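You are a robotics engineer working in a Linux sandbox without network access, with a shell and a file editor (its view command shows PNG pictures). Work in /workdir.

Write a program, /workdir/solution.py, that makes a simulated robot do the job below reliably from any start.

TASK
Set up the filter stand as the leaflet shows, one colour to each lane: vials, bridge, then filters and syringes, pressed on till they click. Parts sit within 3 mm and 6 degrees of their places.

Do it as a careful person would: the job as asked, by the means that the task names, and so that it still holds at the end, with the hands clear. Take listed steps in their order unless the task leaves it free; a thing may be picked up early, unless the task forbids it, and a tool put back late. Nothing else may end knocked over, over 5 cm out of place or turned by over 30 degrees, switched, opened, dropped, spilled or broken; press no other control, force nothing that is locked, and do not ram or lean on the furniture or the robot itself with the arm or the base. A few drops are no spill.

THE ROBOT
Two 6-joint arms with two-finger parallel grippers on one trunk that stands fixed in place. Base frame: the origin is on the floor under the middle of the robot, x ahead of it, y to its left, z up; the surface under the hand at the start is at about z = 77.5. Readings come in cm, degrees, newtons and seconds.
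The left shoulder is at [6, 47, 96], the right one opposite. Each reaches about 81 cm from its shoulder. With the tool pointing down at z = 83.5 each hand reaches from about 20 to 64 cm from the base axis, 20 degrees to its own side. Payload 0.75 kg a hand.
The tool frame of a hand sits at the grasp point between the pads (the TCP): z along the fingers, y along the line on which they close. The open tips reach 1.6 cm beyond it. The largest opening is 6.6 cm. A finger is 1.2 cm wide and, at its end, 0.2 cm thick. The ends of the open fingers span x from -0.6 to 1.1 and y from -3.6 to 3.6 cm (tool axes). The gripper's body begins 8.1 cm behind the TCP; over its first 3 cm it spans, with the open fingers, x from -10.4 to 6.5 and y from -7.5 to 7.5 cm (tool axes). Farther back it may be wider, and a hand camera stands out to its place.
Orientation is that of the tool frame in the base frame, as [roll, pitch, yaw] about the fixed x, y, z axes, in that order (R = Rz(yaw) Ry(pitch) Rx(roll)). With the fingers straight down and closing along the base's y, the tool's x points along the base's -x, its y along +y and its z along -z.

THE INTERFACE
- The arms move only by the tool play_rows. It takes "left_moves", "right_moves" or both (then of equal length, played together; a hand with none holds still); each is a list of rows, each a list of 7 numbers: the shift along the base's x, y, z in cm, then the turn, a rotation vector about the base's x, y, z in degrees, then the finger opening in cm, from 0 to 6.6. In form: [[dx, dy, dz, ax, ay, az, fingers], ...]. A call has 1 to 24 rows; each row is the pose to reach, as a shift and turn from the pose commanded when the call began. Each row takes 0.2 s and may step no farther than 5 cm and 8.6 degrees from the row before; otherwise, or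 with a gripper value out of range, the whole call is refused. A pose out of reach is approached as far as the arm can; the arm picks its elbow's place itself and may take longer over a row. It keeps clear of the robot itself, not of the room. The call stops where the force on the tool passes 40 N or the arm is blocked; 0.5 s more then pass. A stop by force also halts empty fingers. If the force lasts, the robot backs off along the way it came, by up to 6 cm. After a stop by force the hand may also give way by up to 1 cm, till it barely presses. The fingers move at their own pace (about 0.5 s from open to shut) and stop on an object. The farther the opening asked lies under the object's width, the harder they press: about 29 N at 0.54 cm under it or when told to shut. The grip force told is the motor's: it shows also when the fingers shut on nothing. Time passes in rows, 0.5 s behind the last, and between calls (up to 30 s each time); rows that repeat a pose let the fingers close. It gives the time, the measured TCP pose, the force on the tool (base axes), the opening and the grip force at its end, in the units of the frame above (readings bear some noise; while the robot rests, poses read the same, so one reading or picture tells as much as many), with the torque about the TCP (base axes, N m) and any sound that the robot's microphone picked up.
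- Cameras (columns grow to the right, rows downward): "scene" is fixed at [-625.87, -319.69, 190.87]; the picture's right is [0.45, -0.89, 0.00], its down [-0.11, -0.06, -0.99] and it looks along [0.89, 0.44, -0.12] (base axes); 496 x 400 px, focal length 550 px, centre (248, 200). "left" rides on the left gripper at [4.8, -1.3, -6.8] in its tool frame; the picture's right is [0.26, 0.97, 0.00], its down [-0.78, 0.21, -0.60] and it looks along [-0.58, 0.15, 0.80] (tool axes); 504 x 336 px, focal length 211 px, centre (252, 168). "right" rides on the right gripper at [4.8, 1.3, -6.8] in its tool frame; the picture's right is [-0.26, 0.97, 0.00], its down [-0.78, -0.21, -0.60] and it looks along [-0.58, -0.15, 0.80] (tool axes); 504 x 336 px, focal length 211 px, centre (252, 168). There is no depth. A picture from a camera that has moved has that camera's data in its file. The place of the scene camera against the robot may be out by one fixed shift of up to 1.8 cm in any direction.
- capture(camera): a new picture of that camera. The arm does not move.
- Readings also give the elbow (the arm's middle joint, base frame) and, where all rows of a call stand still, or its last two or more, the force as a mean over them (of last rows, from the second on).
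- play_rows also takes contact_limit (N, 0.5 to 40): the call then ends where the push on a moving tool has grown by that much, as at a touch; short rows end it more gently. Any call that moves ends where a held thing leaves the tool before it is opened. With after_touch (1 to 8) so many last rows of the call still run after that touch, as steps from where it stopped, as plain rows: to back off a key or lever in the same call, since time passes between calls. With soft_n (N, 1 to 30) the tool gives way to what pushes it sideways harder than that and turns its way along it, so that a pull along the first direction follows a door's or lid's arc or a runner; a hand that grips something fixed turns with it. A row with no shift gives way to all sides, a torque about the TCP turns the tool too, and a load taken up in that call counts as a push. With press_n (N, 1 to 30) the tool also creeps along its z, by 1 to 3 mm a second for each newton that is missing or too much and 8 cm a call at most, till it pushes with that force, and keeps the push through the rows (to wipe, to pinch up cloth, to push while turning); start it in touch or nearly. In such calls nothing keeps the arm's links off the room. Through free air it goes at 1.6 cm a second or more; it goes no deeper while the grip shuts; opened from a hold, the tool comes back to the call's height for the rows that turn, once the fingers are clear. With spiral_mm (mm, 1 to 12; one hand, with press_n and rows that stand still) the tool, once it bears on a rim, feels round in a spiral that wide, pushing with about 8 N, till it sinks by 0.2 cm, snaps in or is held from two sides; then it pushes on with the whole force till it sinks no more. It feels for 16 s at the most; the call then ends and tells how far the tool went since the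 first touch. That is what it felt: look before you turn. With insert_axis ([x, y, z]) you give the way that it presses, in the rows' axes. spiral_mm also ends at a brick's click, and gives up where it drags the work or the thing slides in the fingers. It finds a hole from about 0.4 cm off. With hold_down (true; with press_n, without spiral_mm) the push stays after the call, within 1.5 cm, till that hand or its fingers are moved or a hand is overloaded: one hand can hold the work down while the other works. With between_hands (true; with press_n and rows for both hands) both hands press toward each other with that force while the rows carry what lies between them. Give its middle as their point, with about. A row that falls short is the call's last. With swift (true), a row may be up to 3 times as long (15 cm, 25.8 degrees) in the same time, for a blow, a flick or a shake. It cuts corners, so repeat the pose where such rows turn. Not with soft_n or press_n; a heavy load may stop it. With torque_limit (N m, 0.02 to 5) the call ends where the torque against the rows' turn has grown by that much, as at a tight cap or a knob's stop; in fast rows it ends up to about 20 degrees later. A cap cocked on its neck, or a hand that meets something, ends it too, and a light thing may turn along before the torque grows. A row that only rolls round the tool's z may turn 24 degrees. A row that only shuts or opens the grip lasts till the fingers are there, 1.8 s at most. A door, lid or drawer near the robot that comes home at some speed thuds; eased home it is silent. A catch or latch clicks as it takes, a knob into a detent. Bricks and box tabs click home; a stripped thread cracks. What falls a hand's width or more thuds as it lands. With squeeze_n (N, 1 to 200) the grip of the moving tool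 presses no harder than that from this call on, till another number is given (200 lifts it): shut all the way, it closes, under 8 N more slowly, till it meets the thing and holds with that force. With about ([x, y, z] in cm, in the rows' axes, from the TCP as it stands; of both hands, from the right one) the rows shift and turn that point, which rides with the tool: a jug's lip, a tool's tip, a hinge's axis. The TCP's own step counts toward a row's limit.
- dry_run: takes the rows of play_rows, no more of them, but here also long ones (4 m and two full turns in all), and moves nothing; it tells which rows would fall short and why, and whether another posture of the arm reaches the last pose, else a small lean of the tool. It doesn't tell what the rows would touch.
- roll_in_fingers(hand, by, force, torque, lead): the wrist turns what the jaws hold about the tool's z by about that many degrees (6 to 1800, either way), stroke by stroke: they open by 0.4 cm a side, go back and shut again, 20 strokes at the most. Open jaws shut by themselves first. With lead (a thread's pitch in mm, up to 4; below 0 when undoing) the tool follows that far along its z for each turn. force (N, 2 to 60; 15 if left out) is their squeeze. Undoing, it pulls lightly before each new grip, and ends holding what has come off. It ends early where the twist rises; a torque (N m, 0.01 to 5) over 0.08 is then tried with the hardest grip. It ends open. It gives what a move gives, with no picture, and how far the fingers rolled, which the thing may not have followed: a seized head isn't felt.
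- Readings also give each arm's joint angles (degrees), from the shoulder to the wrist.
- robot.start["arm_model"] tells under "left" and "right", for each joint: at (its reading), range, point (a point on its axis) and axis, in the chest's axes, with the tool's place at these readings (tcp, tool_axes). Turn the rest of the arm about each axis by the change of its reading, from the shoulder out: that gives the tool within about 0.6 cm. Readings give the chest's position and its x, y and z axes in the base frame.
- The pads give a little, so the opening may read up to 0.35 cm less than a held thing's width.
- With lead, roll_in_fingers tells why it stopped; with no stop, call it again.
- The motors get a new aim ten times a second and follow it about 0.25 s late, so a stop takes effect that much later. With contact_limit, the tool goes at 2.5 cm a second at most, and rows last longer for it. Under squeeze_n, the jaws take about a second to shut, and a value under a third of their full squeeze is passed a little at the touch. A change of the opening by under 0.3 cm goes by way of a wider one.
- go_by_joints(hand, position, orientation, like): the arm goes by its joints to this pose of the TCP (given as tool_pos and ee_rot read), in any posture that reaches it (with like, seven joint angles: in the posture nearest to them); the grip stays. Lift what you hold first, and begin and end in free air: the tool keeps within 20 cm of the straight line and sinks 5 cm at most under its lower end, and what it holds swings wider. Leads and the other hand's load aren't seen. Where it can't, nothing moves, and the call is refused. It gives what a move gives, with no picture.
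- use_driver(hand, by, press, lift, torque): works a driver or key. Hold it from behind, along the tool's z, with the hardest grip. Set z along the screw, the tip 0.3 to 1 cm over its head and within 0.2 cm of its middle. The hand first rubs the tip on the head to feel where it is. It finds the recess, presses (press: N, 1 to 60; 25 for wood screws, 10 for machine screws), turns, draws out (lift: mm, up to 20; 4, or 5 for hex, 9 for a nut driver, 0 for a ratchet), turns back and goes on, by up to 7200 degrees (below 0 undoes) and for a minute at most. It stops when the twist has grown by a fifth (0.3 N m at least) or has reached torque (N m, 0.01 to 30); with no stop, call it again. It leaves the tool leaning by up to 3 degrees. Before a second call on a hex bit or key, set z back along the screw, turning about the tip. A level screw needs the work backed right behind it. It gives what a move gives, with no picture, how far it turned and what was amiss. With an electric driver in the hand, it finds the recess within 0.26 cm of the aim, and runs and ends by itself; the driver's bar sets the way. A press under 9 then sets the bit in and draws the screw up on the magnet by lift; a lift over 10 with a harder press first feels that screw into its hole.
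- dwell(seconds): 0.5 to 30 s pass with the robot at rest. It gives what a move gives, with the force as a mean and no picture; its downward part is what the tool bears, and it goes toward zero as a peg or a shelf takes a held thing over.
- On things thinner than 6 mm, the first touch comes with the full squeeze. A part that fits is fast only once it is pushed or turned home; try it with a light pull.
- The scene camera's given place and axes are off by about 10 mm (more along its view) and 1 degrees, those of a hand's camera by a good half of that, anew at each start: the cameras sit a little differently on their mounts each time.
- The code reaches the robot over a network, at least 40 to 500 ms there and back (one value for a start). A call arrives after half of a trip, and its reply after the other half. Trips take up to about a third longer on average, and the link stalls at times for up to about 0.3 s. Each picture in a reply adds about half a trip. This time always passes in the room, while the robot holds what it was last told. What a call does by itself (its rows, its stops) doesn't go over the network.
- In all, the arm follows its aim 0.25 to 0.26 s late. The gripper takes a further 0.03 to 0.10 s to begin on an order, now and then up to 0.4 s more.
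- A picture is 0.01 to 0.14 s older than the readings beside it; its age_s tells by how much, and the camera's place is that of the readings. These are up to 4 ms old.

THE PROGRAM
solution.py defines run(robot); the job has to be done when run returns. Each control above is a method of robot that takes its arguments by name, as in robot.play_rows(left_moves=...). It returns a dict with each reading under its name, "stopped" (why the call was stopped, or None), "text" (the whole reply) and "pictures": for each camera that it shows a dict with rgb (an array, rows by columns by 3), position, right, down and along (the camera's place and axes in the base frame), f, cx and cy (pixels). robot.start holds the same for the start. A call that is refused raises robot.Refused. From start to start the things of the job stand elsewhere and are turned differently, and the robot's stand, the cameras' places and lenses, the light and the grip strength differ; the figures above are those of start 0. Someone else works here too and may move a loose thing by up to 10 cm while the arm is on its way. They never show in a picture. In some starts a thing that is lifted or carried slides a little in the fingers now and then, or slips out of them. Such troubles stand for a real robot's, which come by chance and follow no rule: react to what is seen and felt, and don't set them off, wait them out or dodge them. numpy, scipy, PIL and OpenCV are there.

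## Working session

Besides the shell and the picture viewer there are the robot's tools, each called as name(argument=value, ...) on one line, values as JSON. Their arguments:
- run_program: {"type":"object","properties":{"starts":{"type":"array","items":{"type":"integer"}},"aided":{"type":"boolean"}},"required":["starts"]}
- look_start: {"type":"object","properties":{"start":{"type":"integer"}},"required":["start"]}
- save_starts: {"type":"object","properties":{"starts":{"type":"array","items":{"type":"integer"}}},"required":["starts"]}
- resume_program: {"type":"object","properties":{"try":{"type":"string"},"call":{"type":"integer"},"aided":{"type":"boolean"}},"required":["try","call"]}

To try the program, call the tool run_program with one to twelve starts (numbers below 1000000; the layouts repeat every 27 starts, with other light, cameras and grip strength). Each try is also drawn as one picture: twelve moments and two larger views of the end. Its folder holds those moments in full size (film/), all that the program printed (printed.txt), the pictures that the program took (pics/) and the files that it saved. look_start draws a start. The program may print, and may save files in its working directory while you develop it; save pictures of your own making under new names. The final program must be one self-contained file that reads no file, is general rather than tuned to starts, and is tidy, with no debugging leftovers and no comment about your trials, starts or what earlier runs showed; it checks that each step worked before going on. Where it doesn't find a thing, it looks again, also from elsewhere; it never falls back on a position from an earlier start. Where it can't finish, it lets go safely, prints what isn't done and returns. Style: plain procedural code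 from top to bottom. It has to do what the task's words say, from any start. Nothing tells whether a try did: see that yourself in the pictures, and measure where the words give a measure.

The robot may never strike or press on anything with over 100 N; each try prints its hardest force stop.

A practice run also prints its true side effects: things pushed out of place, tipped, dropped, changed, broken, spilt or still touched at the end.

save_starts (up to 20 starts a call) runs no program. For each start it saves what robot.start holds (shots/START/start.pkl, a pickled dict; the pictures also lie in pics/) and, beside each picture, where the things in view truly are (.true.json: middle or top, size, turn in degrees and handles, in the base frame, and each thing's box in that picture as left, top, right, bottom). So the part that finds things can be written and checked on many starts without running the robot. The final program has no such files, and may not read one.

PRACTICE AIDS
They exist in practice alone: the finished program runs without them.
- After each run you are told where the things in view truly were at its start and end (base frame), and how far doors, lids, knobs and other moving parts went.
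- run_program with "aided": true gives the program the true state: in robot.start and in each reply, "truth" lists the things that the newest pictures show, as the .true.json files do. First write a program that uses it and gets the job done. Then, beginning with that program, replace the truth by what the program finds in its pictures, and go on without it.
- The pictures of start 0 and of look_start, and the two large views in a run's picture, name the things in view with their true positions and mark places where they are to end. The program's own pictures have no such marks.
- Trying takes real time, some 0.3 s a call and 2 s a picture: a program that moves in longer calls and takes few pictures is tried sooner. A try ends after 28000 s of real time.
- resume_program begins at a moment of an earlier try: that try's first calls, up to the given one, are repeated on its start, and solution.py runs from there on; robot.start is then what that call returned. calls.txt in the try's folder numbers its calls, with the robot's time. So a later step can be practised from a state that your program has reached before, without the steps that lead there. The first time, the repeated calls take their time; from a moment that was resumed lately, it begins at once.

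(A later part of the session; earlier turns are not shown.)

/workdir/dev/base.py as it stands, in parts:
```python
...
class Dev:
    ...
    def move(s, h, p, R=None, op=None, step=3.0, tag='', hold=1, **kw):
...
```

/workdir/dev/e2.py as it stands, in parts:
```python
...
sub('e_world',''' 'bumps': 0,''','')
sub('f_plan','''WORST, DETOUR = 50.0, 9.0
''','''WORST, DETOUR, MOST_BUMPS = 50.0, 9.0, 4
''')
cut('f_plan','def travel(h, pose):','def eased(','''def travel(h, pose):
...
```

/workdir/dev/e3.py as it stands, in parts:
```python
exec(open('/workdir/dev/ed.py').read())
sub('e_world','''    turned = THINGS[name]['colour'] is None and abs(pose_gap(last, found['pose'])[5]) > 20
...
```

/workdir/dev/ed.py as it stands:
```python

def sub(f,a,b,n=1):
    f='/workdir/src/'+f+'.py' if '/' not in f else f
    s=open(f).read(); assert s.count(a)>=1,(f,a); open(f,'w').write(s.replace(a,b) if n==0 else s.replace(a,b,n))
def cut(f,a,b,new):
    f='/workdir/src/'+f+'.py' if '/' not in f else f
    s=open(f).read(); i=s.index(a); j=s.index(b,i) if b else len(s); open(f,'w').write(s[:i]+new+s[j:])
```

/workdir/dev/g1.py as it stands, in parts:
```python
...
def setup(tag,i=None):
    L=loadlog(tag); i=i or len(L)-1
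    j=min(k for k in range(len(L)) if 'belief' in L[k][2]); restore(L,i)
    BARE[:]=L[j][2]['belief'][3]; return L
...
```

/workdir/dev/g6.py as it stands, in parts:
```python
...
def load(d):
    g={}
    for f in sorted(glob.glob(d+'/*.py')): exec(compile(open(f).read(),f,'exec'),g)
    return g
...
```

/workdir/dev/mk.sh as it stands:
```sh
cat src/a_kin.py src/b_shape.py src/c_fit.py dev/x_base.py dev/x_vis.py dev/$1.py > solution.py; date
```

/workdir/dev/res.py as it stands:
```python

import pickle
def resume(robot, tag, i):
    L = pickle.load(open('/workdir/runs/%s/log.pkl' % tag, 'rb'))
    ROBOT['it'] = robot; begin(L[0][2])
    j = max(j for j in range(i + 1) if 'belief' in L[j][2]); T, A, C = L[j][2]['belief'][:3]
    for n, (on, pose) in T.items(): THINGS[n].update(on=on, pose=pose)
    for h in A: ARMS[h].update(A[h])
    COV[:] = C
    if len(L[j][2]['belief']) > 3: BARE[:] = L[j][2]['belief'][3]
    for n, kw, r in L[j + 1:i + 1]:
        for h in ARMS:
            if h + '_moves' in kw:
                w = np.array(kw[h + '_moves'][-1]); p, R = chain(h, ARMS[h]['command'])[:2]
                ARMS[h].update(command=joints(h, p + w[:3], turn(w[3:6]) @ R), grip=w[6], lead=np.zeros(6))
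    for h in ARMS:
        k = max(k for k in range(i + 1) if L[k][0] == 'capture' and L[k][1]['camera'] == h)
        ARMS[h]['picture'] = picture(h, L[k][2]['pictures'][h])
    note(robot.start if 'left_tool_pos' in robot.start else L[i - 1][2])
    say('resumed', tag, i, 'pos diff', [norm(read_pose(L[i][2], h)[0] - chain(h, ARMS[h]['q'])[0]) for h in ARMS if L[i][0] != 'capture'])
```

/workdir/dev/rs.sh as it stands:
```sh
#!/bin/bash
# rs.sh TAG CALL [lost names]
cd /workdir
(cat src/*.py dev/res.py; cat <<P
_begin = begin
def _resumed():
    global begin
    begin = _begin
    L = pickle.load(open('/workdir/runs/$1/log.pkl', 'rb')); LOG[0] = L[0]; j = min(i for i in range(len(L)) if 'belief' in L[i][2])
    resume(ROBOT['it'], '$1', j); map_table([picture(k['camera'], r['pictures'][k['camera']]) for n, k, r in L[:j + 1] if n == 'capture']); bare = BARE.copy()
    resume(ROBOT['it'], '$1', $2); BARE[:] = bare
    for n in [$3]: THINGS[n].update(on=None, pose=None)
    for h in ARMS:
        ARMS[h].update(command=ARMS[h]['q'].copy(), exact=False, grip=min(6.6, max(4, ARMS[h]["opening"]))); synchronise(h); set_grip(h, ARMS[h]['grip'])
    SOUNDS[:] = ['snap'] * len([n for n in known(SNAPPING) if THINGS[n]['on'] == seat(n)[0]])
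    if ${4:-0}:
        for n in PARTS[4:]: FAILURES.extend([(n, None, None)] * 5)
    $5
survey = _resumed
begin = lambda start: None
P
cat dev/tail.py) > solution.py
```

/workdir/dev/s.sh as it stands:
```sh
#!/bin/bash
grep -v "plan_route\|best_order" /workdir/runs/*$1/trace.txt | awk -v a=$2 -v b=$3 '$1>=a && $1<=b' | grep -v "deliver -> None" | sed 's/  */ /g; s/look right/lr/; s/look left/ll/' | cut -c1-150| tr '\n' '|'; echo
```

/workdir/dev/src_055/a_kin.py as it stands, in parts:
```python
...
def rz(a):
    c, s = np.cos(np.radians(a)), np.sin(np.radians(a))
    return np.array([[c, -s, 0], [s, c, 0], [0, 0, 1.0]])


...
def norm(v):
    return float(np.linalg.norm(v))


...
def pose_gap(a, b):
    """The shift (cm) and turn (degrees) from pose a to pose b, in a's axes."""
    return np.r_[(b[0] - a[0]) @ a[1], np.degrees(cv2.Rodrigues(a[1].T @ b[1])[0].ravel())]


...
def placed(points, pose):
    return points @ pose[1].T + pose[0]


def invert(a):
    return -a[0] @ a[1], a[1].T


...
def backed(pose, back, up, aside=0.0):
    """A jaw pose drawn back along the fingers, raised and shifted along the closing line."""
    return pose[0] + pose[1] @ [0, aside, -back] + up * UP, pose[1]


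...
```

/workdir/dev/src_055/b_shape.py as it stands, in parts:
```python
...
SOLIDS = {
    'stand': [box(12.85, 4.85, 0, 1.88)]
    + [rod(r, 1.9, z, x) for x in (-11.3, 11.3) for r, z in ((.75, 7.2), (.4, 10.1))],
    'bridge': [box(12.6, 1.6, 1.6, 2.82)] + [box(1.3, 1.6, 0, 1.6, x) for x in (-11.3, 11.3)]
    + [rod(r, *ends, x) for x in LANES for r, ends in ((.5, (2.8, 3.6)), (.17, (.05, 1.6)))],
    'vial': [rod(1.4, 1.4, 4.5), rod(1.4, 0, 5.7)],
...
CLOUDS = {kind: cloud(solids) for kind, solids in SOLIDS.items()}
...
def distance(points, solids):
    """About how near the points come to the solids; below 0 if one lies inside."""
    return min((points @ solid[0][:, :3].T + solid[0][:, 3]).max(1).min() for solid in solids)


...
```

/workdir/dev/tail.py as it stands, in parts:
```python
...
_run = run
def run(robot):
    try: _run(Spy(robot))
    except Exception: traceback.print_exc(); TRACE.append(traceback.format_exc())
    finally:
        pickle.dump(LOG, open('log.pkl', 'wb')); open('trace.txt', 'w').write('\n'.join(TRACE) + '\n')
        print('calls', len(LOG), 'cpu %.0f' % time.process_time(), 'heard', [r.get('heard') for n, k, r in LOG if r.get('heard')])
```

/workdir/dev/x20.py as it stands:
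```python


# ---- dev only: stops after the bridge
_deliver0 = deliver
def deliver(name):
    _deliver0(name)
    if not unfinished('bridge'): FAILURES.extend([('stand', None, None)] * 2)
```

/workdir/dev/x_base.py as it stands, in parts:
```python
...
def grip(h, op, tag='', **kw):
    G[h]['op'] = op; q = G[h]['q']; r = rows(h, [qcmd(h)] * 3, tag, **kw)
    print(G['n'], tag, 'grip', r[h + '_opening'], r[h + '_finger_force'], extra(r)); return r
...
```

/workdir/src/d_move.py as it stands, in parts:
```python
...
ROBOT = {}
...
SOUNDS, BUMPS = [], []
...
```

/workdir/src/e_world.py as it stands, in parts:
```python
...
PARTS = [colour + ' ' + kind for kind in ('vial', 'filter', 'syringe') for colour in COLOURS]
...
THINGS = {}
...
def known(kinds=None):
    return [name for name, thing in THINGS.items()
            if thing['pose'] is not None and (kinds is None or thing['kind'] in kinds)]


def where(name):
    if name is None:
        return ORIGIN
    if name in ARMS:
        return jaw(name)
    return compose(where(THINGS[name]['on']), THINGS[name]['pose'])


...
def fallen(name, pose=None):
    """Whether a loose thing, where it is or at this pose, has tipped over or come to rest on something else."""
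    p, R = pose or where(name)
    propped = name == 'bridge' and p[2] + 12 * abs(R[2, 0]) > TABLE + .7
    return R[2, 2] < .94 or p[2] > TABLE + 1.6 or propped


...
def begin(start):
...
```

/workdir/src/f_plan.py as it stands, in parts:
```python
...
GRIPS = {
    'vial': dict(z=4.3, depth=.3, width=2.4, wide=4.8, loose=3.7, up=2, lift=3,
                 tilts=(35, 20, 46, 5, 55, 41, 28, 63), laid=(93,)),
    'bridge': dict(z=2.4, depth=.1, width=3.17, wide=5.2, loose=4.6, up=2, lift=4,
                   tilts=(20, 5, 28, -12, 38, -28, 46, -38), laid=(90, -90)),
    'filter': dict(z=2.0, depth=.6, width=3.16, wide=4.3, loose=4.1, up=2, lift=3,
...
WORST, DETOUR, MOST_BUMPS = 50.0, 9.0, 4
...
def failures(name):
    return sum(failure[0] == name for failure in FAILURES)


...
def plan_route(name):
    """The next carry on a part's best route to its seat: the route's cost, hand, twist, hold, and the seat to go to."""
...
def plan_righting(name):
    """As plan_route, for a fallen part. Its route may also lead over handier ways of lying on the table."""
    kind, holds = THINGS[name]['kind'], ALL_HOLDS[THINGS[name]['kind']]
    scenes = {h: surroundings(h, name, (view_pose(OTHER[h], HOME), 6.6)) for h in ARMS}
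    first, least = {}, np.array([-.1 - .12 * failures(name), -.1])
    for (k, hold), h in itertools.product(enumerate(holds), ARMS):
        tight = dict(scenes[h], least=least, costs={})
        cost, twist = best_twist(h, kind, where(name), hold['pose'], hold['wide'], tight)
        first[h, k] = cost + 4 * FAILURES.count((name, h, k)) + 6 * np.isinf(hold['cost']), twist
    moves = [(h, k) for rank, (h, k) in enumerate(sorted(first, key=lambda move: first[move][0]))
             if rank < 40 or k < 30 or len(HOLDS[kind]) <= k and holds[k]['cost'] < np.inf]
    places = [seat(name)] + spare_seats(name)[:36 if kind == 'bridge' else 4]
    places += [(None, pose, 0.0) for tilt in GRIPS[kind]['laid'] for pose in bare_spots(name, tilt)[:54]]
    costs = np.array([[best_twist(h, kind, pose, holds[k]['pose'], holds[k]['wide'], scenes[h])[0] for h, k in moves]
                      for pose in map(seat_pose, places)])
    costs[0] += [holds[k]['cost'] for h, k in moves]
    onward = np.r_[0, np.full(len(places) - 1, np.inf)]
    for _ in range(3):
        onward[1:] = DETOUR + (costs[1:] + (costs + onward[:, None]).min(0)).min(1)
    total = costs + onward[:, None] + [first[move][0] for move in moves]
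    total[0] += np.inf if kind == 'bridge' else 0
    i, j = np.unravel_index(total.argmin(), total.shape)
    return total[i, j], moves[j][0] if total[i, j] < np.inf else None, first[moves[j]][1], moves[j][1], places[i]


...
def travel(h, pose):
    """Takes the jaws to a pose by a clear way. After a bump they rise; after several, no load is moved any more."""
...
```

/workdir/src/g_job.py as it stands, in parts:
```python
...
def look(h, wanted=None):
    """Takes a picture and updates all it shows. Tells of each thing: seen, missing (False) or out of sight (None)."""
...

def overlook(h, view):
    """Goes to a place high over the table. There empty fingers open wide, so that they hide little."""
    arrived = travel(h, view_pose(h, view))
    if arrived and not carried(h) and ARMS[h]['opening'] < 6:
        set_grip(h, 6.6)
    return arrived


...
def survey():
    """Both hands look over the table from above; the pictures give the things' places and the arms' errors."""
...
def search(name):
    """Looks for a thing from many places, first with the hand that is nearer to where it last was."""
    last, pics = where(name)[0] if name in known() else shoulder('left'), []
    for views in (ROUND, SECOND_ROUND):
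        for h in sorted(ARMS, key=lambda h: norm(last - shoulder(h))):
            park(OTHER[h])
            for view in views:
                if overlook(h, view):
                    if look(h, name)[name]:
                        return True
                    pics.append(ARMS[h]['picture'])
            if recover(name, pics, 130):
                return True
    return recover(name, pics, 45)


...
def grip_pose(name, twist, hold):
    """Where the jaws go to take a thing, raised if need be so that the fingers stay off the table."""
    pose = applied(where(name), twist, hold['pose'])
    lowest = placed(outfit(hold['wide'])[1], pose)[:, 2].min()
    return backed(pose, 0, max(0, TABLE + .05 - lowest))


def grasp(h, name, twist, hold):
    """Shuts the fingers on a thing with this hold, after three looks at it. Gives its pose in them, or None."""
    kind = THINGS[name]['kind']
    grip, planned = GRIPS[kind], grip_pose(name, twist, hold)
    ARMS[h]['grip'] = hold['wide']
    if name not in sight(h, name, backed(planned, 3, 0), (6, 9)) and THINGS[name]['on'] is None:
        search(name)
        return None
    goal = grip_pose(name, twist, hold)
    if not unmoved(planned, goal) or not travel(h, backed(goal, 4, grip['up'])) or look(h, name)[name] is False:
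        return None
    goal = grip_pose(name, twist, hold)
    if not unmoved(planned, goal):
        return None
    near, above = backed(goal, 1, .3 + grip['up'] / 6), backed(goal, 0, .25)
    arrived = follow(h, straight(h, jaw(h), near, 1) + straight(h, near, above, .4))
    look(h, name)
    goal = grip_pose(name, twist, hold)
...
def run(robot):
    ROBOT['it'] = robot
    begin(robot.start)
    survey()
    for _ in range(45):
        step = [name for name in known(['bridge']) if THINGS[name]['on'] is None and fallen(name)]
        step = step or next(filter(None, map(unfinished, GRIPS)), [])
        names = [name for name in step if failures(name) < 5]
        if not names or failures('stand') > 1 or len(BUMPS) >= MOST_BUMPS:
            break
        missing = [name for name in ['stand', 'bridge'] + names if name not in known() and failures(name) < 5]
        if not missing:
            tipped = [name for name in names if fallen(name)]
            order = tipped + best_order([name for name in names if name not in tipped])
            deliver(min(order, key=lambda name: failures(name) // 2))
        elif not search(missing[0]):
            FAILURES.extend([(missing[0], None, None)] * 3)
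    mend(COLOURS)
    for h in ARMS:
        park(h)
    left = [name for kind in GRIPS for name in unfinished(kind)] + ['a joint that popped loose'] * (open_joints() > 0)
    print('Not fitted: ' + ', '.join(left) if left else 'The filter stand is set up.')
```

```bash
cd /workdir && dev/s.sh $(ls runs | tail -1) 0 200; dev/rs.sh 056_start253 175 "" 1
```

```text
 0 survey| 0 resumed 056_start245 32 pos diff []| 0 resumed 056_start245 158 pos diff []| 4 survey -> | 4 search bridge| 6 ll bridge -> | 8 ll bridge -> rv yv| 10 ll bridge -> s rv yv gv| 12 ll bridge -> s rv yv gv bv gf gs bs| 14 ll bridge -> s rv yv gv bv gf| 16 ll bridge -> s rv yv gv bv| 18 ll bridge -> | 19 put bridge [51.58 -1.08 77.5 ] was None| 19 search -> True| 19 deliver bridge| 20 ll bridge -> s b rv yv gv bv sb| 23 lr bridge -> s b rv yv gv| 24 deliver bridge| 26 ll bridge -> s b rv yv gv bv sb| 29 lr bridge -> s b rv yv gv bv| 30 deliver bridge| 30 plan right bridge at [51.53 -1.09 77.5 ] tilt 25 az 22| 30 take right bridge| 31 lr bridge -> s b rv yv gv bv| 33 lr bridge -> s b rv yv gv bv| 35 lr bridge -> s b rv gv bv| 39 take -> True| 39 fit_part right bridge| 41 lr bridge -> s b gv| 42 set_down right bridge 0.0 -> True| 44 put bridge [44. -2.06 77.5 ] was [43.99 -2.04 77.67]| 45 fit_part -> True| 45 lr bridge -> s b gv| 46 deliver bridge| 47 plan left bridge at [43.97 -2.09 77.5 ] tilt 28 az -60| 47 take left bridge| 48 ll bridge -> s b rv yv gv rs ys gs bs sb| 50 ll bridge -> s b rv yv rs ys gs bs sb| 52 ll bridge -> s b rs ys gs bs sb| 57 take -> True| 57 fit_part left bridge| 58 ll stand -> s b rf gf bf fb| 61 ll bridge -> s b rf yf gf bf fb| 62 set_down left bridge 3.0| 62 lower left bridge 0.35 -> True| 67 set_down -> True| 69 fit_part -> True| 69 ll bridge -> s b rf gf bf fb|
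```

resume_program(try="056_start253", call=175, aided=true)

```text
start 253: the program ran to its end; ended at 438 s after 85 calls; force stops 0; side effects: none; picture: runs/059_start253/film.png
truly, at the start (base frame, cm): filter stand middle [45.9, 26.4, 82.5], turned -93.0 degrees; port bridge middle [32.2, 15.9, 79.3], turned 92.0 degrees; collecting vial middle [29.0, 54.8, 80.3], turned 176.0 degrees; collecting vial middle [58.3, 29.8, 80.3], turned -114.0 degrees; collecting vial middle [55.6, 44.9, 80.3], turned 108.0 degrees; collecting vial middle [49.2, 64.0, 80.3], turned 57.0 degrees; disc filter middle [41.8, -3.1, 79.9], turned -102.0 degrees; sample syringe middle [55.6, -16.1, 84.4], turned -79.0 degrees; disc filter middle [39.7, -13.3, 79.9], turned -102.0 degrees; disc filter middle [42.9, 2.0, 79.9], turned -102.0 degrees; disc filter middle [40.8, -8.2, 79.9], turned -102.0 degrees; monitor middle [49.4, -41.6, 95.5], turned -102.0 degrees; filter block middle [41.3, -5.7, 78.5], turned -102.0 degrees
truly, at the end (base frame, cm): filter stand middle [45.9, 26.4, 82.5], turned -93.0 degrees; port bridge middle [45.9, 26.4, 86.4], turned -93.0 degrees; disc filter middle [41.8, -3.1, 79.9], turned -102.0 degrees; sample syringe middle [55.6, -16.1, 84.4], turned -79.0 degrees; disc filter middle [39.7, -13.3, 79.9], turned -102.0 degrees; sample syringe middle [54.6, -11.0, 84.4], turned -79.0 degrees; disc filter middle [42.9, 2.0, 79.9], turned -102.0 degrees; sample syringe middle [52.7, -0.8, 84.4], turned -79.0 degrees; disc filter middle [40.8, -8.2, 79.9], turned -102.0 degrees; sample syringe middle [53.7, -5.9, 84.4], turned -79.0 degrees; monitor middle [49.4, -41.6, 95.5], turned -102.0 degrees; vial tray middle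 [44.0, 52.0, 78.1], turned -90.0 degrees; filter block middle [41.3, -5.7, 78.5], turned -102.0 degrees
Not fitted: red filter, yellow filter, green filter, blue filter, red syringe, yellow syringe, green syringe, blue syringe
calls 86 cpu 50 heard []
```

```bash
cd /workdir && dev/s.sh $(ls runs | tail -1) 0 200
```

```text
 0 survey| 0 resumed 056_start253 32 pos diff []| 0 resumed 056_start253 175 pos diff []| 4 survey -> | 4 search bridge| 6 ll bridge -> s gv! bv!| 8 ll bridge -> s rv yv gv bv! gf gs| 10 ll bridge -> s rv yv gv bv! rf yf bf fb| 12 ll bridge -> s! gv bv! rf yf gf bf rs ys gs bs fb sb| 14 ll bridge -> s! rv yv gv bv! rf yf gf bf rs ys fb sb| 16 ll bridge -> s! rv yv gv bv gs sb| 18 ll bridge| 19 put stand [44.03 26.78 77.5 ] was [45.21 26.74 77.48]| 19 look -> s rv! yv! gv! bv! gf| 19 put bridge [42.39 28.67 79.39] was None| 19 search -> True| 19 deliver bridge| 19 plan left bridge at [42.38 28.66 79.41] tilt 5 az 89| 19 take left bridge| 21 ll bridge -> s! b rv! yv!| 23 ll bridge -> s! b rv! yv!| 25 ll bridge -> b yv!| 33 take -> True| 33 fit_part left bridge| 36 ll bridge -> b bf| 38 ll bridge -> b bf| 39 set_down left bridge 0.0 -> True| 42 put bridge [30.19 -0.07 77.5 ] was [30.03 -0.07 77.53]| 43 fit_part -> True| 43 ll bridge -> b rf bf fb sb| 47 ll| 48 put stand [45.21 26.7 77.5 ] was [44.07 26.76 77.5 ]| 48 look -> s gv bv| 49 ll -> s rv yv gv bv gf gs| 51 ll -> s b rv yv gv bv rf yf bf fb| 53 ll -> s b gv bv rf yf gf bf rs ys gs bs fb sb| 55 ll -> s rv yv gv bv rf yf gf bf rs ys fb sb| 57 ll -> s rv yv gv bv gs sb| 59 ll -> s rv yv gv bv gf| 60 deliver bridge| 60 plan left bridge at [30.12 -0.02 77.53] tilt 20 az -100| 60 take left bridge| 61 ll bridge -> b rf gf bf rs ys fb sb| 63 ll bridge -> b rf gf bf fb sb| 65 ll bridge -> b rf| 69 take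 -> True| 69 fit_part left bridge| 72 ll stand -> s b rv yv| 75 ll bridge -> b| 76 set_down left bridge 3.0| 76 lower left bridge 0.35 -> True| 80 set_down -> True| 82 fit_part -> True| 82 ll bridge -> s b|
```

```bash
cd /workdir && cat > dev/q3.py <<'E'
import glob,re,numpy as np,collections
n=0; C=collections.Counter()
for f in sorted(glob.glob('/workdir/runs/0[345]*/trace.txt')):
    t=open(f).read()
    if 'resumed' in t: continue
    n+=1; lines=t.split('\n'); out=[]
    for i,l in enumerate(lines):
        m=re.search(r'(\d+) +put (.*) \[(.*)\] was \[(.*)\]',l)
        if m:
            a,b=(np.array(m.group(k).split(),float) for k in (3,4))
            d=np.linalg.norm((a-b)[:2])
            if d>1 and abs(a[2]-b[2])<.3 and 'DROP' not in '\n'.join(lines[:i]) and 'left the tool' not in '\n'.join(lines[:i]): out.append('%s@%s %.1f'%(m.group(2),m.group(1),d)); C[m.group(2).split()[-1]]+=1
    if out: print(f.split('/')[-2],out[:7])
print(n,C)
E
python3 dev/q3.py
```

```text
139 Counter()
```

```bash
cd /workdir && grep -h " put " runs/0[345]*/trace.txt | head -8; sed -n '/^_put/,/^_run/p' dev/tail.py; cat > dev/q3.py <<'E'
exec(open('/workdir/dev/an.py').read())
import glob,collections
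C=collections.Counter(); n=0
for d in sorted(glob.glob('/workdir/runs/0[45]*')):
    try: t=open(d+'/trace.txt').read()
    except Exception: continue
    if 'resumed' in t: continue
    L=pickle.load(open(d+'/log.pkl','rb')); last={}; out=[]; n+=1
    for i,(k,kw,r) in enumerate(L):
        if 'belief' in r:
            T=r['belief'][0]
            for nm,(on,pose) in T.items():
                if on is None and pose is not None:
                    if nm in last and norm((pose[0]-last[nm][0])[:2])>1.5 and pose[1][2,2]>.99 and last[nm][1][2,2]>.99: out.append('%s@%d %.1f/%.0f'%(''.join(w[0] for w in nm.split()),i,norm((pose[0]-last[nm][0])[:2]),pose_gap(last[nm],pose)[5] if nm not in PARTS else 0)); C[nm.split()[-1]]+=1
                    last[nm]=pose
                else: last.pop(nm,None)
    if out: print(d.split('/')[-1],out[:8])
print(n,C)
E
python3 dev/q3.py
```

```text
 18    put bridge [33.38 12.6  81.08] was None
 78    put bridge [32.87 -6.77 80.48] was None
110    put bridge [51.61 -9.8  79.44] was None
127    put bridge [ 29.3  -11.38  78.99] was [ 29.17 -11.32  78.98]
147    put bridge [32.05 -4.14 77.5 ] was [31.99 -4.21 77.44]
 18    put bridge [36.59 -7.95 78.53] was None
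 36    put bridge [31.92  8.03 77.5 ] was [32.02  7.91 77.84]
 57    put bridge [28.01 13.16 77.5 ] was [31.85  8.08 77.51]
_put = put
def put(name, on, pose, sigma):
    if on is None and 'belief' in str([k for r in LOG[:30] for k in r[2]]): say('   put', name, pose[0], 'was', where(name)[0] if THINGS[name]['pose'] is not None else None)
    _put(name, on, pose, sigma)
_run = run
041_start223 ['b@151 8.9/-1']
042_start242 ['rf@45 3.0/0', 'yf@45 7.2/0', 'bf@45 5.0/0', 'fb@45 3.6/-25', 's@47 4.5/0', 'rf@47 1.8/0', 'rs@64 8.4/0', 'ys@64 4.4/0']
044_start263 ['b@156 6.7/-2']
046_start252 ['b@152 7.0/-0']
054_start248 ['b@151 6.5/1']
054_start260 ['b@181 7.7/0', 'b@183 2.2/-0']
055_start294 ['s@328 13.3/51']
112 Counter({'syringe': 24, 'block': 8, 'bridge': 6, 'filter': 5, 'stand': 2})
```

```bash
cd /workdir && cat > dev/q4.py <<'E'
exec(open('/workdir/dev/an.py').read())
for run,c in (('041_start223',151),('044_start263',156),('046_start252',152),('054_start248',151),('056_start248',147),('054_start260',181)):
    L=pickle.load(open('/workdir/runs/%s/log.pkl'%run,'rb')); print(run)
    for i in range(c-9,c+3):
        n,kw,r=L[i]
        b=[x for x in r.get('truth',[]) if x['name']=='port bridge']
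        if n=='capture': print('  ',i,'cap',r['belief'][0]['bridge'][1][0] if 'belief' in r and r['belief'][0]['bridge'][1] else '', b[0]['centre'] if b else '', b[0].get('turn') if b else '')
        else:
            h='left' if 'left_moves' in kw else 'right'; print('  ',i,h,r[h+'_tool_pos'],r['time_s'])
E
python3 dev/q4.py
```

```text
041_start223
   142 left [53.76, 5.0, 82.57] 226.2
   143 left [53.76, 5.01, 82.56] 227.1
   144 left [53.69, 5.1, 82.26] 228.5
   145 left [52.52, 5.81, 87.86] 230.5
   146 cap [40.86 -0.29 77.48] [39.7, -0.5, 79.3] None
   147 left [21.1, 31.66, 107.96] 236.9
   148 right [40.14, -1.36, 89.05] 240.9
   149 cap [40.86 -0.3  77.48] [39.7, -0.5, 79.3] None
   150 right [40.28, -1.66, 86.04] 242.5
   151 cap [41.21  8.57 77.49] [40.1, 8.4, 79.3] None
   152 right [20.34, -32.0, 107.81] 250.0
   153 left [39.15, 8.06, 94.53] 255.4
044_start263
   147 left [40.66, -13.31, 83.66] 225.7
   148 left [40.61, -13.31, 83.44] 226.7
   149 left [40.73, -13.38, 83.66] 228.2
   150 left [40.12, -11.0, 88.85] 230.1
   151 cap [27.81  1.68 77.49]  
   152 left [21.53, 30.28, 108.34] 235.2
   153 right [28.44, 0.31, 88.81] 238.9
   154 cap [27.8   1.67 77.47] [28.0, 1.3, 79.3] None
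   155 right [28.34, -0.13, 85.58] 240.4
   156 cap [29.7   8.05 77.49] [30.1, 8.5, 79.3] None
   157 right [30.4, 6.17, 88.45] 242.3
   158 cap [29.82  8.8  77.49] [30.1, 8.5, 79.3] None
046_start252
   143 left [47.81, 26.18, 83.98] 235.3
   144 left [47.78, 26.18, 83.74] 236.6
   145 left [47.9, 26.09, 82.94] 238.0
   146 left [47.93, 26.11, 82.9] 239.4
   147 left [48.21, 24.86, 88.46] 241.5
   148 cap [32.02 20.35 77.49] [31.9, 20.1, 79.3] None
   149 left [31.68, 19.85, 88.82] 244.4
   150 cap [32.02 20.35 77.49] [31.9, 20.1, 79.3] None
   151 left [31.5, 19.46, 85.99] 246.2
   152 cap [26.95 15.55 77.49] [26.6, 15.0, 79.3] None
   153 left [28.09, 17.71, 86.85] 252.2
   154 left [27.35, 16.43, 88.98] 256.6
054_start248
   142 right [43.58, -9.01, 83.05] 224.9
   143 right [43.59, -8.99, 82.99] 226.2
   144 right [43.64, -9.02, 82.21] 227.7
   145 right [43.6, -9.0, 82.14] 229.1
   146 right [43.42, -11.29, 87.15] 231.2
   147 cap [32.66 -7.21 77.47] [32.3, -7.4, 79.3] None
   148 right [32.09, -8.05, 88.32] 234.6
   149 cap [32.66 -7.21 77.47] [32.3, -7.4, 79.3] None
   150 right [31.97, -8.33, 85.32] 236.3
   151 cap [ 35.56 -13.06  77.49] [35.2, -13.3, 79.3] None
   152 right [34.98, -17.1, 88.14] 238.8
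   153 cap [ 35.55 -13.07  77.49] [35.2, -13.3, 79.3] None
056_start248
   138 right [43.6, -9.04, 82.94] 223.7
   139 right [43.64, -9.06, 82.75] 225.2
   140 right [43.58, -9.04, 82.07] 226.6
   141 right [43.61, -9.06, 82.02] 228.1
   142 right [43.44, -11.42, 87.02] 230.2
   143 cap [32.57 -7.33 77.48] [32.3, -7.4, 79.3] None
   144 right [32.13, -8.01, 88.33] 233.6
   145 cap [32.57 -7.33 77.48] [32.3, -7.4, 79.3] None
   146 right [32.0, -8.43, 85.29] 235.3
   147 cap [32.57 -7.33 77.48] [28.1, -10.4, 79.3] None
   148 right [32.15, -11.17, 88.24] 237.3
   149 cap [32.57 -7.33 77.48] [26.3, -11.9, 79.3] None
054_start260
   172 cap  [35.6, 23.2, 79.3] None
   173 left [34.64, 15.05, 103.01] 276.6
   174 cap  [35.6, 23.2, 79.3] None
   175 left [20.62, 30.8, 108.11] 280.9
   176 cap  [35.6, 23.2, 79.3] None
   177 left [32.84, 24.08, 94.5] 291.9
   178 left [35.58, 23.48, 89.19] 294.4
   179 cap [35.88 23.42 77.48] [35.6, 23.2, 79.3] None
   180 left [35.55, 23.37, 86.21] 296.1
   181 cap [35.56 31.07 77.49] [35.3, 31.7, 79.3] None
   182 left [35.19, 30.28, 88.87] 298.1
   183 cap [35.46 33.26 77.5 ] [35.2, 33.1, 79.3] None
```

```bash
cd /workdir && cat > dev/q5.py <<'E'
exec(open('/workdir/dev/an.py').read())
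import glob,collections,re
C=collections.Counter(); S=collections.defaultdict(list)
for d in sorted(glob.glob('/workdir/runs/05[0456]*')+glob.glob('/workdir/runs/04[4-9]*')):
    try: t=open(d+'/trace.txt').read()
    except Exception: continue
    if 'resumed' in t or 'start294' in d: continue
    L=pickle.load(open(d+'/log.pkl','rb'))
    for m in re.finditer(r'take (left|right) ([a-z ]+)\n((?:.*look.*\n)+) *\d+ +take -> True',t):
        name=m.group(2); looks=m.group(3).strip().split('\n'); ab=''.join(w[0] for w in name.split())
        if len(looks)<3: continue
        res=looks[-1].split('->')[-1].split(); kind=name.split()[-1]
        st='seen' if ab in res else 'miss' if ab+'!' in res else 'none'; C[kind,st]+=1
        if st=='miss': print(d.split('/')[-1],looks[-1])
        try:
            p=[L[int(l.split()[0])+1][2]['belief'][0][name] for l in looks[-3:]]
            if p[0][0] is None: S[kind].append((norm(p[1][1][0]-p[0][1][0]),norm(p[2][1][0]-p[1][1][0])))
        except KeyError: pass
print(sorted(C.items()))
for k,v in S.items(): print(k,len(v),np.percentile(v,[50,95,99,100],axis=0).T)
E
python3 dev/q5.py
```

```text
[(('bridge', 'none'), 3), (('bridge', 'seen'), 122), (('filter', 'seen'), 84), (('syringe', 'seen'), 87), (('vial', 'seen'), 250)]
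vial 250 [[0.01 0.04 0.07 0.1 ]
 [0.01 0.03 0.06 0.08]]
bridge 125 [[0.   0.02 0.03 0.03]
 [0.   0.02 0.03 0.03]]
filter 84 [[0.01 0.02 0.02 0.02]
 [0.01 0.01 0.02 0.02]]
syringe 87 [[0.01 0.02 0.03 0.03]
 [0.01 0.02 0.03 0.03]]
```

```bash
cd /workdir && cat > dev/e4.py <<'E'
exec(open('/workdir/dev/ed.py').read())
sub('g_job','''def overlook(h, view):''','''def watch(h, name):
    """Looks at a thing, and again while it seems to be on the move. Tells whether it showed, as look does."""
    for _ in range(4):
        last = where(name)[0]
        shown = look(h, name)[name]
        if norm(where(name)[0] - last) < .3:
            break
    return shown


def overlook(h, view):''')
sub('g_job',"or not travel(h, backed(goal, 4, grip['up'])) or look(h, name)[name] is False:","or not travel(h, backed(goal, 4, grip['up'])) or watch(h, name) is False:")
sub('g_job','''    look(h, name)
    goal = grip_pose(name, twist, hold)
    if arrived and norm(''','''    gone = watch(h, name) is False and not fallen(name)
    goal = grip_pose(name, twist, hold)
    if arrived and not gone and norm(''')
sub('g_job',"for _ in range(45):","for _ in range(60):")
sub('g_job',"names = [name for name in step if failures(name) < 5]","names = [name for name in step if failures(name) < MOST_FAILURES]")
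sub('g_job',"""        missing = [name for name in ['stand', 'bridge'] + names if name not in known() and failures(name) < 5]
""","""        missing = [name for name in ['stand', 'bridge'] + names if name not in known() and failures(name) < MOST_FAILURES]
""")
sub('g_job',"FAILURES.extend([(missing[0], None, None)] * 3)","FAILURES.extend([(missing[0], None, None)] * (MOST_FAILURES // 2))")
sub('f_plan',"WORST, DETOUR, MOST_BUMPS = 50.0, 9.0, 4\n","WORST, DETOUR = 50.0, 9.0\nMOST_FAILURES, MOST_BUMPS = 8, 4\n")
sub('f_plan',"-.1 - .12 * failures(name)","-.1 - .12 * min(4, failures(name))")
E
python3 dev/e4.py; awk 'length>120{print FILENAME": "FNR}' src/*.py; grep -n "failures('stand')" src/*.py; cat dev/g1.py | head -40; cat mk.sh
```

```text
src/g_job.py: 448
src/g_job.py:446:        if not names or failures('stand') > 1 or len(BUMPS) >= MOST_BUMPS:
exec(open('/workdir/dev/an.py').read())
def setup(tag,i=None):
    L=loadlog(tag); i=i or len(L)-1
    j=min(k for k in range(len(L)) if 'belief' in L[k][2]); restore(L,i)
    BARE[:]=L[j][2]['belief'][3]; return L
def refound(tag,name,a,b):
    L=setup(tag,b); pics=[]; THINGS[name].update(on=None,pose=None)
    for i in range(a,b+1):
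        if L[i][0]=='capture':
            h=L[i][1]['camera']; note(L[i-1][2]); pic=picture(h,L[i][2]['pictures'][h]); pics.append(pic)
            for n in known():
                if n!='monitor' and norm(where(n)[0]-camera(pic)[0])<55: age(pic); track(pic,n)
    return L,pics
def d(p): return '%s axis %s'%(p[0].round(1),p[1][:,2].round(2))
if __name__=='__main__' and sys.argv[0].endswith('g1.py'):
  for tag,name,a,b in [('053_start254','red vial',135,149),('053_start257','blue filter',277,305),('053_start259','yellow vial',139,167)]:
    L,pics=refound(tag,name,a,b); print(tag,recover(name,pics,45),d(where(name)))
    kind=THINGS[name]['kind']; holds=ALL_HOLDS[kind]
    scenes={h: surroundings(h, name, (view_pose(OTHER[h], HOME), 6.6)) for h in ARMS}
    out=[]
    for (k,hold),h in itertools.product(enumerate(holds),ARMS):
        best=(-9,); reach=0
        for c,tw in TWISTS[kind]:
            j=applied(where(name),tw,hold['pose'])
            if abs(j[1][2,1])<.25 and j[1][2,2]<.3:
                st=max(strain(h,backed(j,*s)) for s in ((0,.5),(0,3),(4,2)))
                if st<np.inf:
                    g=np.min([gaps(h,backed(j,*s),outfit(hold['wide']),scenes[h]) for s in ((0,.5),(0,3),(4,2),(2,1))],0)
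                    best=max(best,(min(g),tuple(g.round(2)),round(st,1),round(np.degrees(np.arccos(-j[1][2,2]))),hold['width'],hold['cost'],h,k))
        if best[0]>-9: out.append(best)
    for o in sorted(out)[::-1][:6]: print('   ',o[1:])
    print('   ',len(out),plan_righting(name)[:2])
#!/bin/sh
cd /workdir; cat src/*.py > solution.py; [ "$1" = final ] || cat dev/tail.py >> solution.py; python3 -c "compile(open('solution.py').read(),'s','exec')"
```

```bash
cd /workdir && cat > dev/e5.py <<'E'
exec(open('/workdir/dev/ed.py').read())
cut('g_job','def run(robot):','        if not missing:','''def next_parts():
    """What to deal with next: a bridge that is lost or has fallen, else the parts of the first unfinished step."""
    astray = 'bridge' not in known() or (THINGS['bridge']['on'] is None and fallen('bridge'))
    step = ['bridge'] if astray else next(filter(None, map(unfinished, GRIPS)), [])
    return [name for name in step if failures(name) < MOST_FAILURES]


def run(robot):
    ROBOT['it'] = robot
    begin(robot.start)
    survey()
    for _ in range(60):
        names = next_parts()
        if not names or failures('stand') >= MOST_FAILURES or len(BUMPS) >= MOST_BUMPS:
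            break
        missing = [name for name in ['stand'] + names if name not in known()]
''')
E
python3 dev/e5.py; sed -i "s/\[('stand', None, None)\] \* 2/[('stand', None, None)] * 9/" dev/x20.py; sed -i 's/None, None)\] \* 5)/None, None)] * 9)/' dev/rs.sh
sed -i "s/for r in LOG\[:30\] for k in r\[2\]/for r in LOG[:40] for k in r[2]/" dev/tail.py
./mk.sh; head -12 dev/lib.py
cat > dev/q6.py <<'E'
exec(open('/workdir/dev/g1.py').read())
import glob,re,time
done=set(); rng=np.random.default_rng(1)
for dd in sorted(glob.glob('/workdir/runs/05[045]*'))[::-1]:
    tag=dd.split('/')[-1]; s=int(tag.split('start')[1])%27
    t=open(dd+'/trace.txt').read(); m=re.search(r'(\d+) deliver bridge',t)
    if s in done or not m: continue
    done.add(s); L=setup(tag,int(m.group(1))); p0,R0=where('bridge'); n=0; out=[]
    others=[o for o in known() if o!='bridge']
    while n<10:
        a=rng.uniform(0,360); pose=p0+rz(a)[:,0]*rng.uniform(5,10),rz(rng.uniform(-6,6))@R0
        P=placed(CLOUDS['bridge'],pose)
        if P[:,0].min()<23 or min(distance(placed(P,invert(where(o))),SOLIDS[THINGS[o]['kind']]) for o in others)<.5: 
            n+=.02; continue
        n+=1; THINGS['bridge']['pose']=pose; t0=time.time(); r=plan_route('bridge'); how='%.0f'%r[0]
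        if r[1] is None:
            r=plan_righting('bridge'); how='R%.0f'%r[0] if r[1] else 'NONE'
            how+='@%s/%.1f'%(pose[0][:2].round(0),min(distance(placed(P,invert(where(o))),SOLIDS[THINGS[o]['kind']]) for o in others))
        out.append(how)
    print(tag,p0[:2].round(0),out,flush=True)
E
OMP_NUM_THREADS=1 OPENBLAS_NUM_THREADS=1 nohup nice python3 dev/q6.py > dev/q6.out 2>&1 &
sleep 20; cat dev/q6.out
```

```text
import sys,glob,pickle,time,os
import numpy as np
sys.path.insert(0,'/workdir/dev')
from mont import mont
for f in sorted(glob.glob('/workdir/src/*.py')): exec(compile(open(f).read(),f,'exec'))
np.set_printoptions(precision=2, suppress=True, linewidth=220)
TN={'filter stand':'stand','port bridge':'bridge','collecting vial':'vial','disc filter':'filter','sample syringe':'syringe','filter block':'filter block','syringe block':'syringe block'}
def loadlog(pre): return pickle.load(open(sorted(glob.glob('/workdir/runs/'+pre+'*'))[0]+'/log.pkl','rb'))
def alltruth(L):
    T={}
    for n,kw,r in L:
        for x in r.get('truth',[]): T[x['name'],round(x['centre'][0]/1.5),round(x['centre'][1]/1.5)]=x
055_start294 [41. 20.] ['1', '0', '0', '1', '1', '0', '0', '0', '1', '0']
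055_start293 [32. -2.] ['1', '0', '3', '3', '0', '0', '0', '0', '3', '0']
055_start292 [32.  5.] ['7', '5', '6', '4', '7', '12', '7', '7', '3', '7']
055_start291 [31. 23.] ['0', '0', '0', '0', '0', '0', '0', '0', '0']
055_start290 [28.  2.] ['0', '0', '0', '0', '0', '0', '0', '0', '0', '0']
055_start289 [40. -3.] ['2', '2', '2', '3', '3', '3', '2', '2', '3', '2']
055_start288 [32. 41.] ['0', '0', '0', '0', '0', '0', '0', '0', '0', '0']
055_start286 [43. -4.] ['6', '4', '8', '4', '4', '5', '5', '3', '4', '12']
055_start285 [39.  3.] ['2', '2', '2', '2', '2', '2', '2', '11', '4', '2']
055_start284 [34. -3.] ['4', '4', '4', '4', '4', '4', '4', '4', '4', '4']
055_start283 [ 38. -13.] ['2', '2', '2', '2', '2', '5', '2', '2', '2', '2']
054_start260 [36. 24.] ['0', '0', '0', '1', '0', '0', '7', '0', '1', '0']
```

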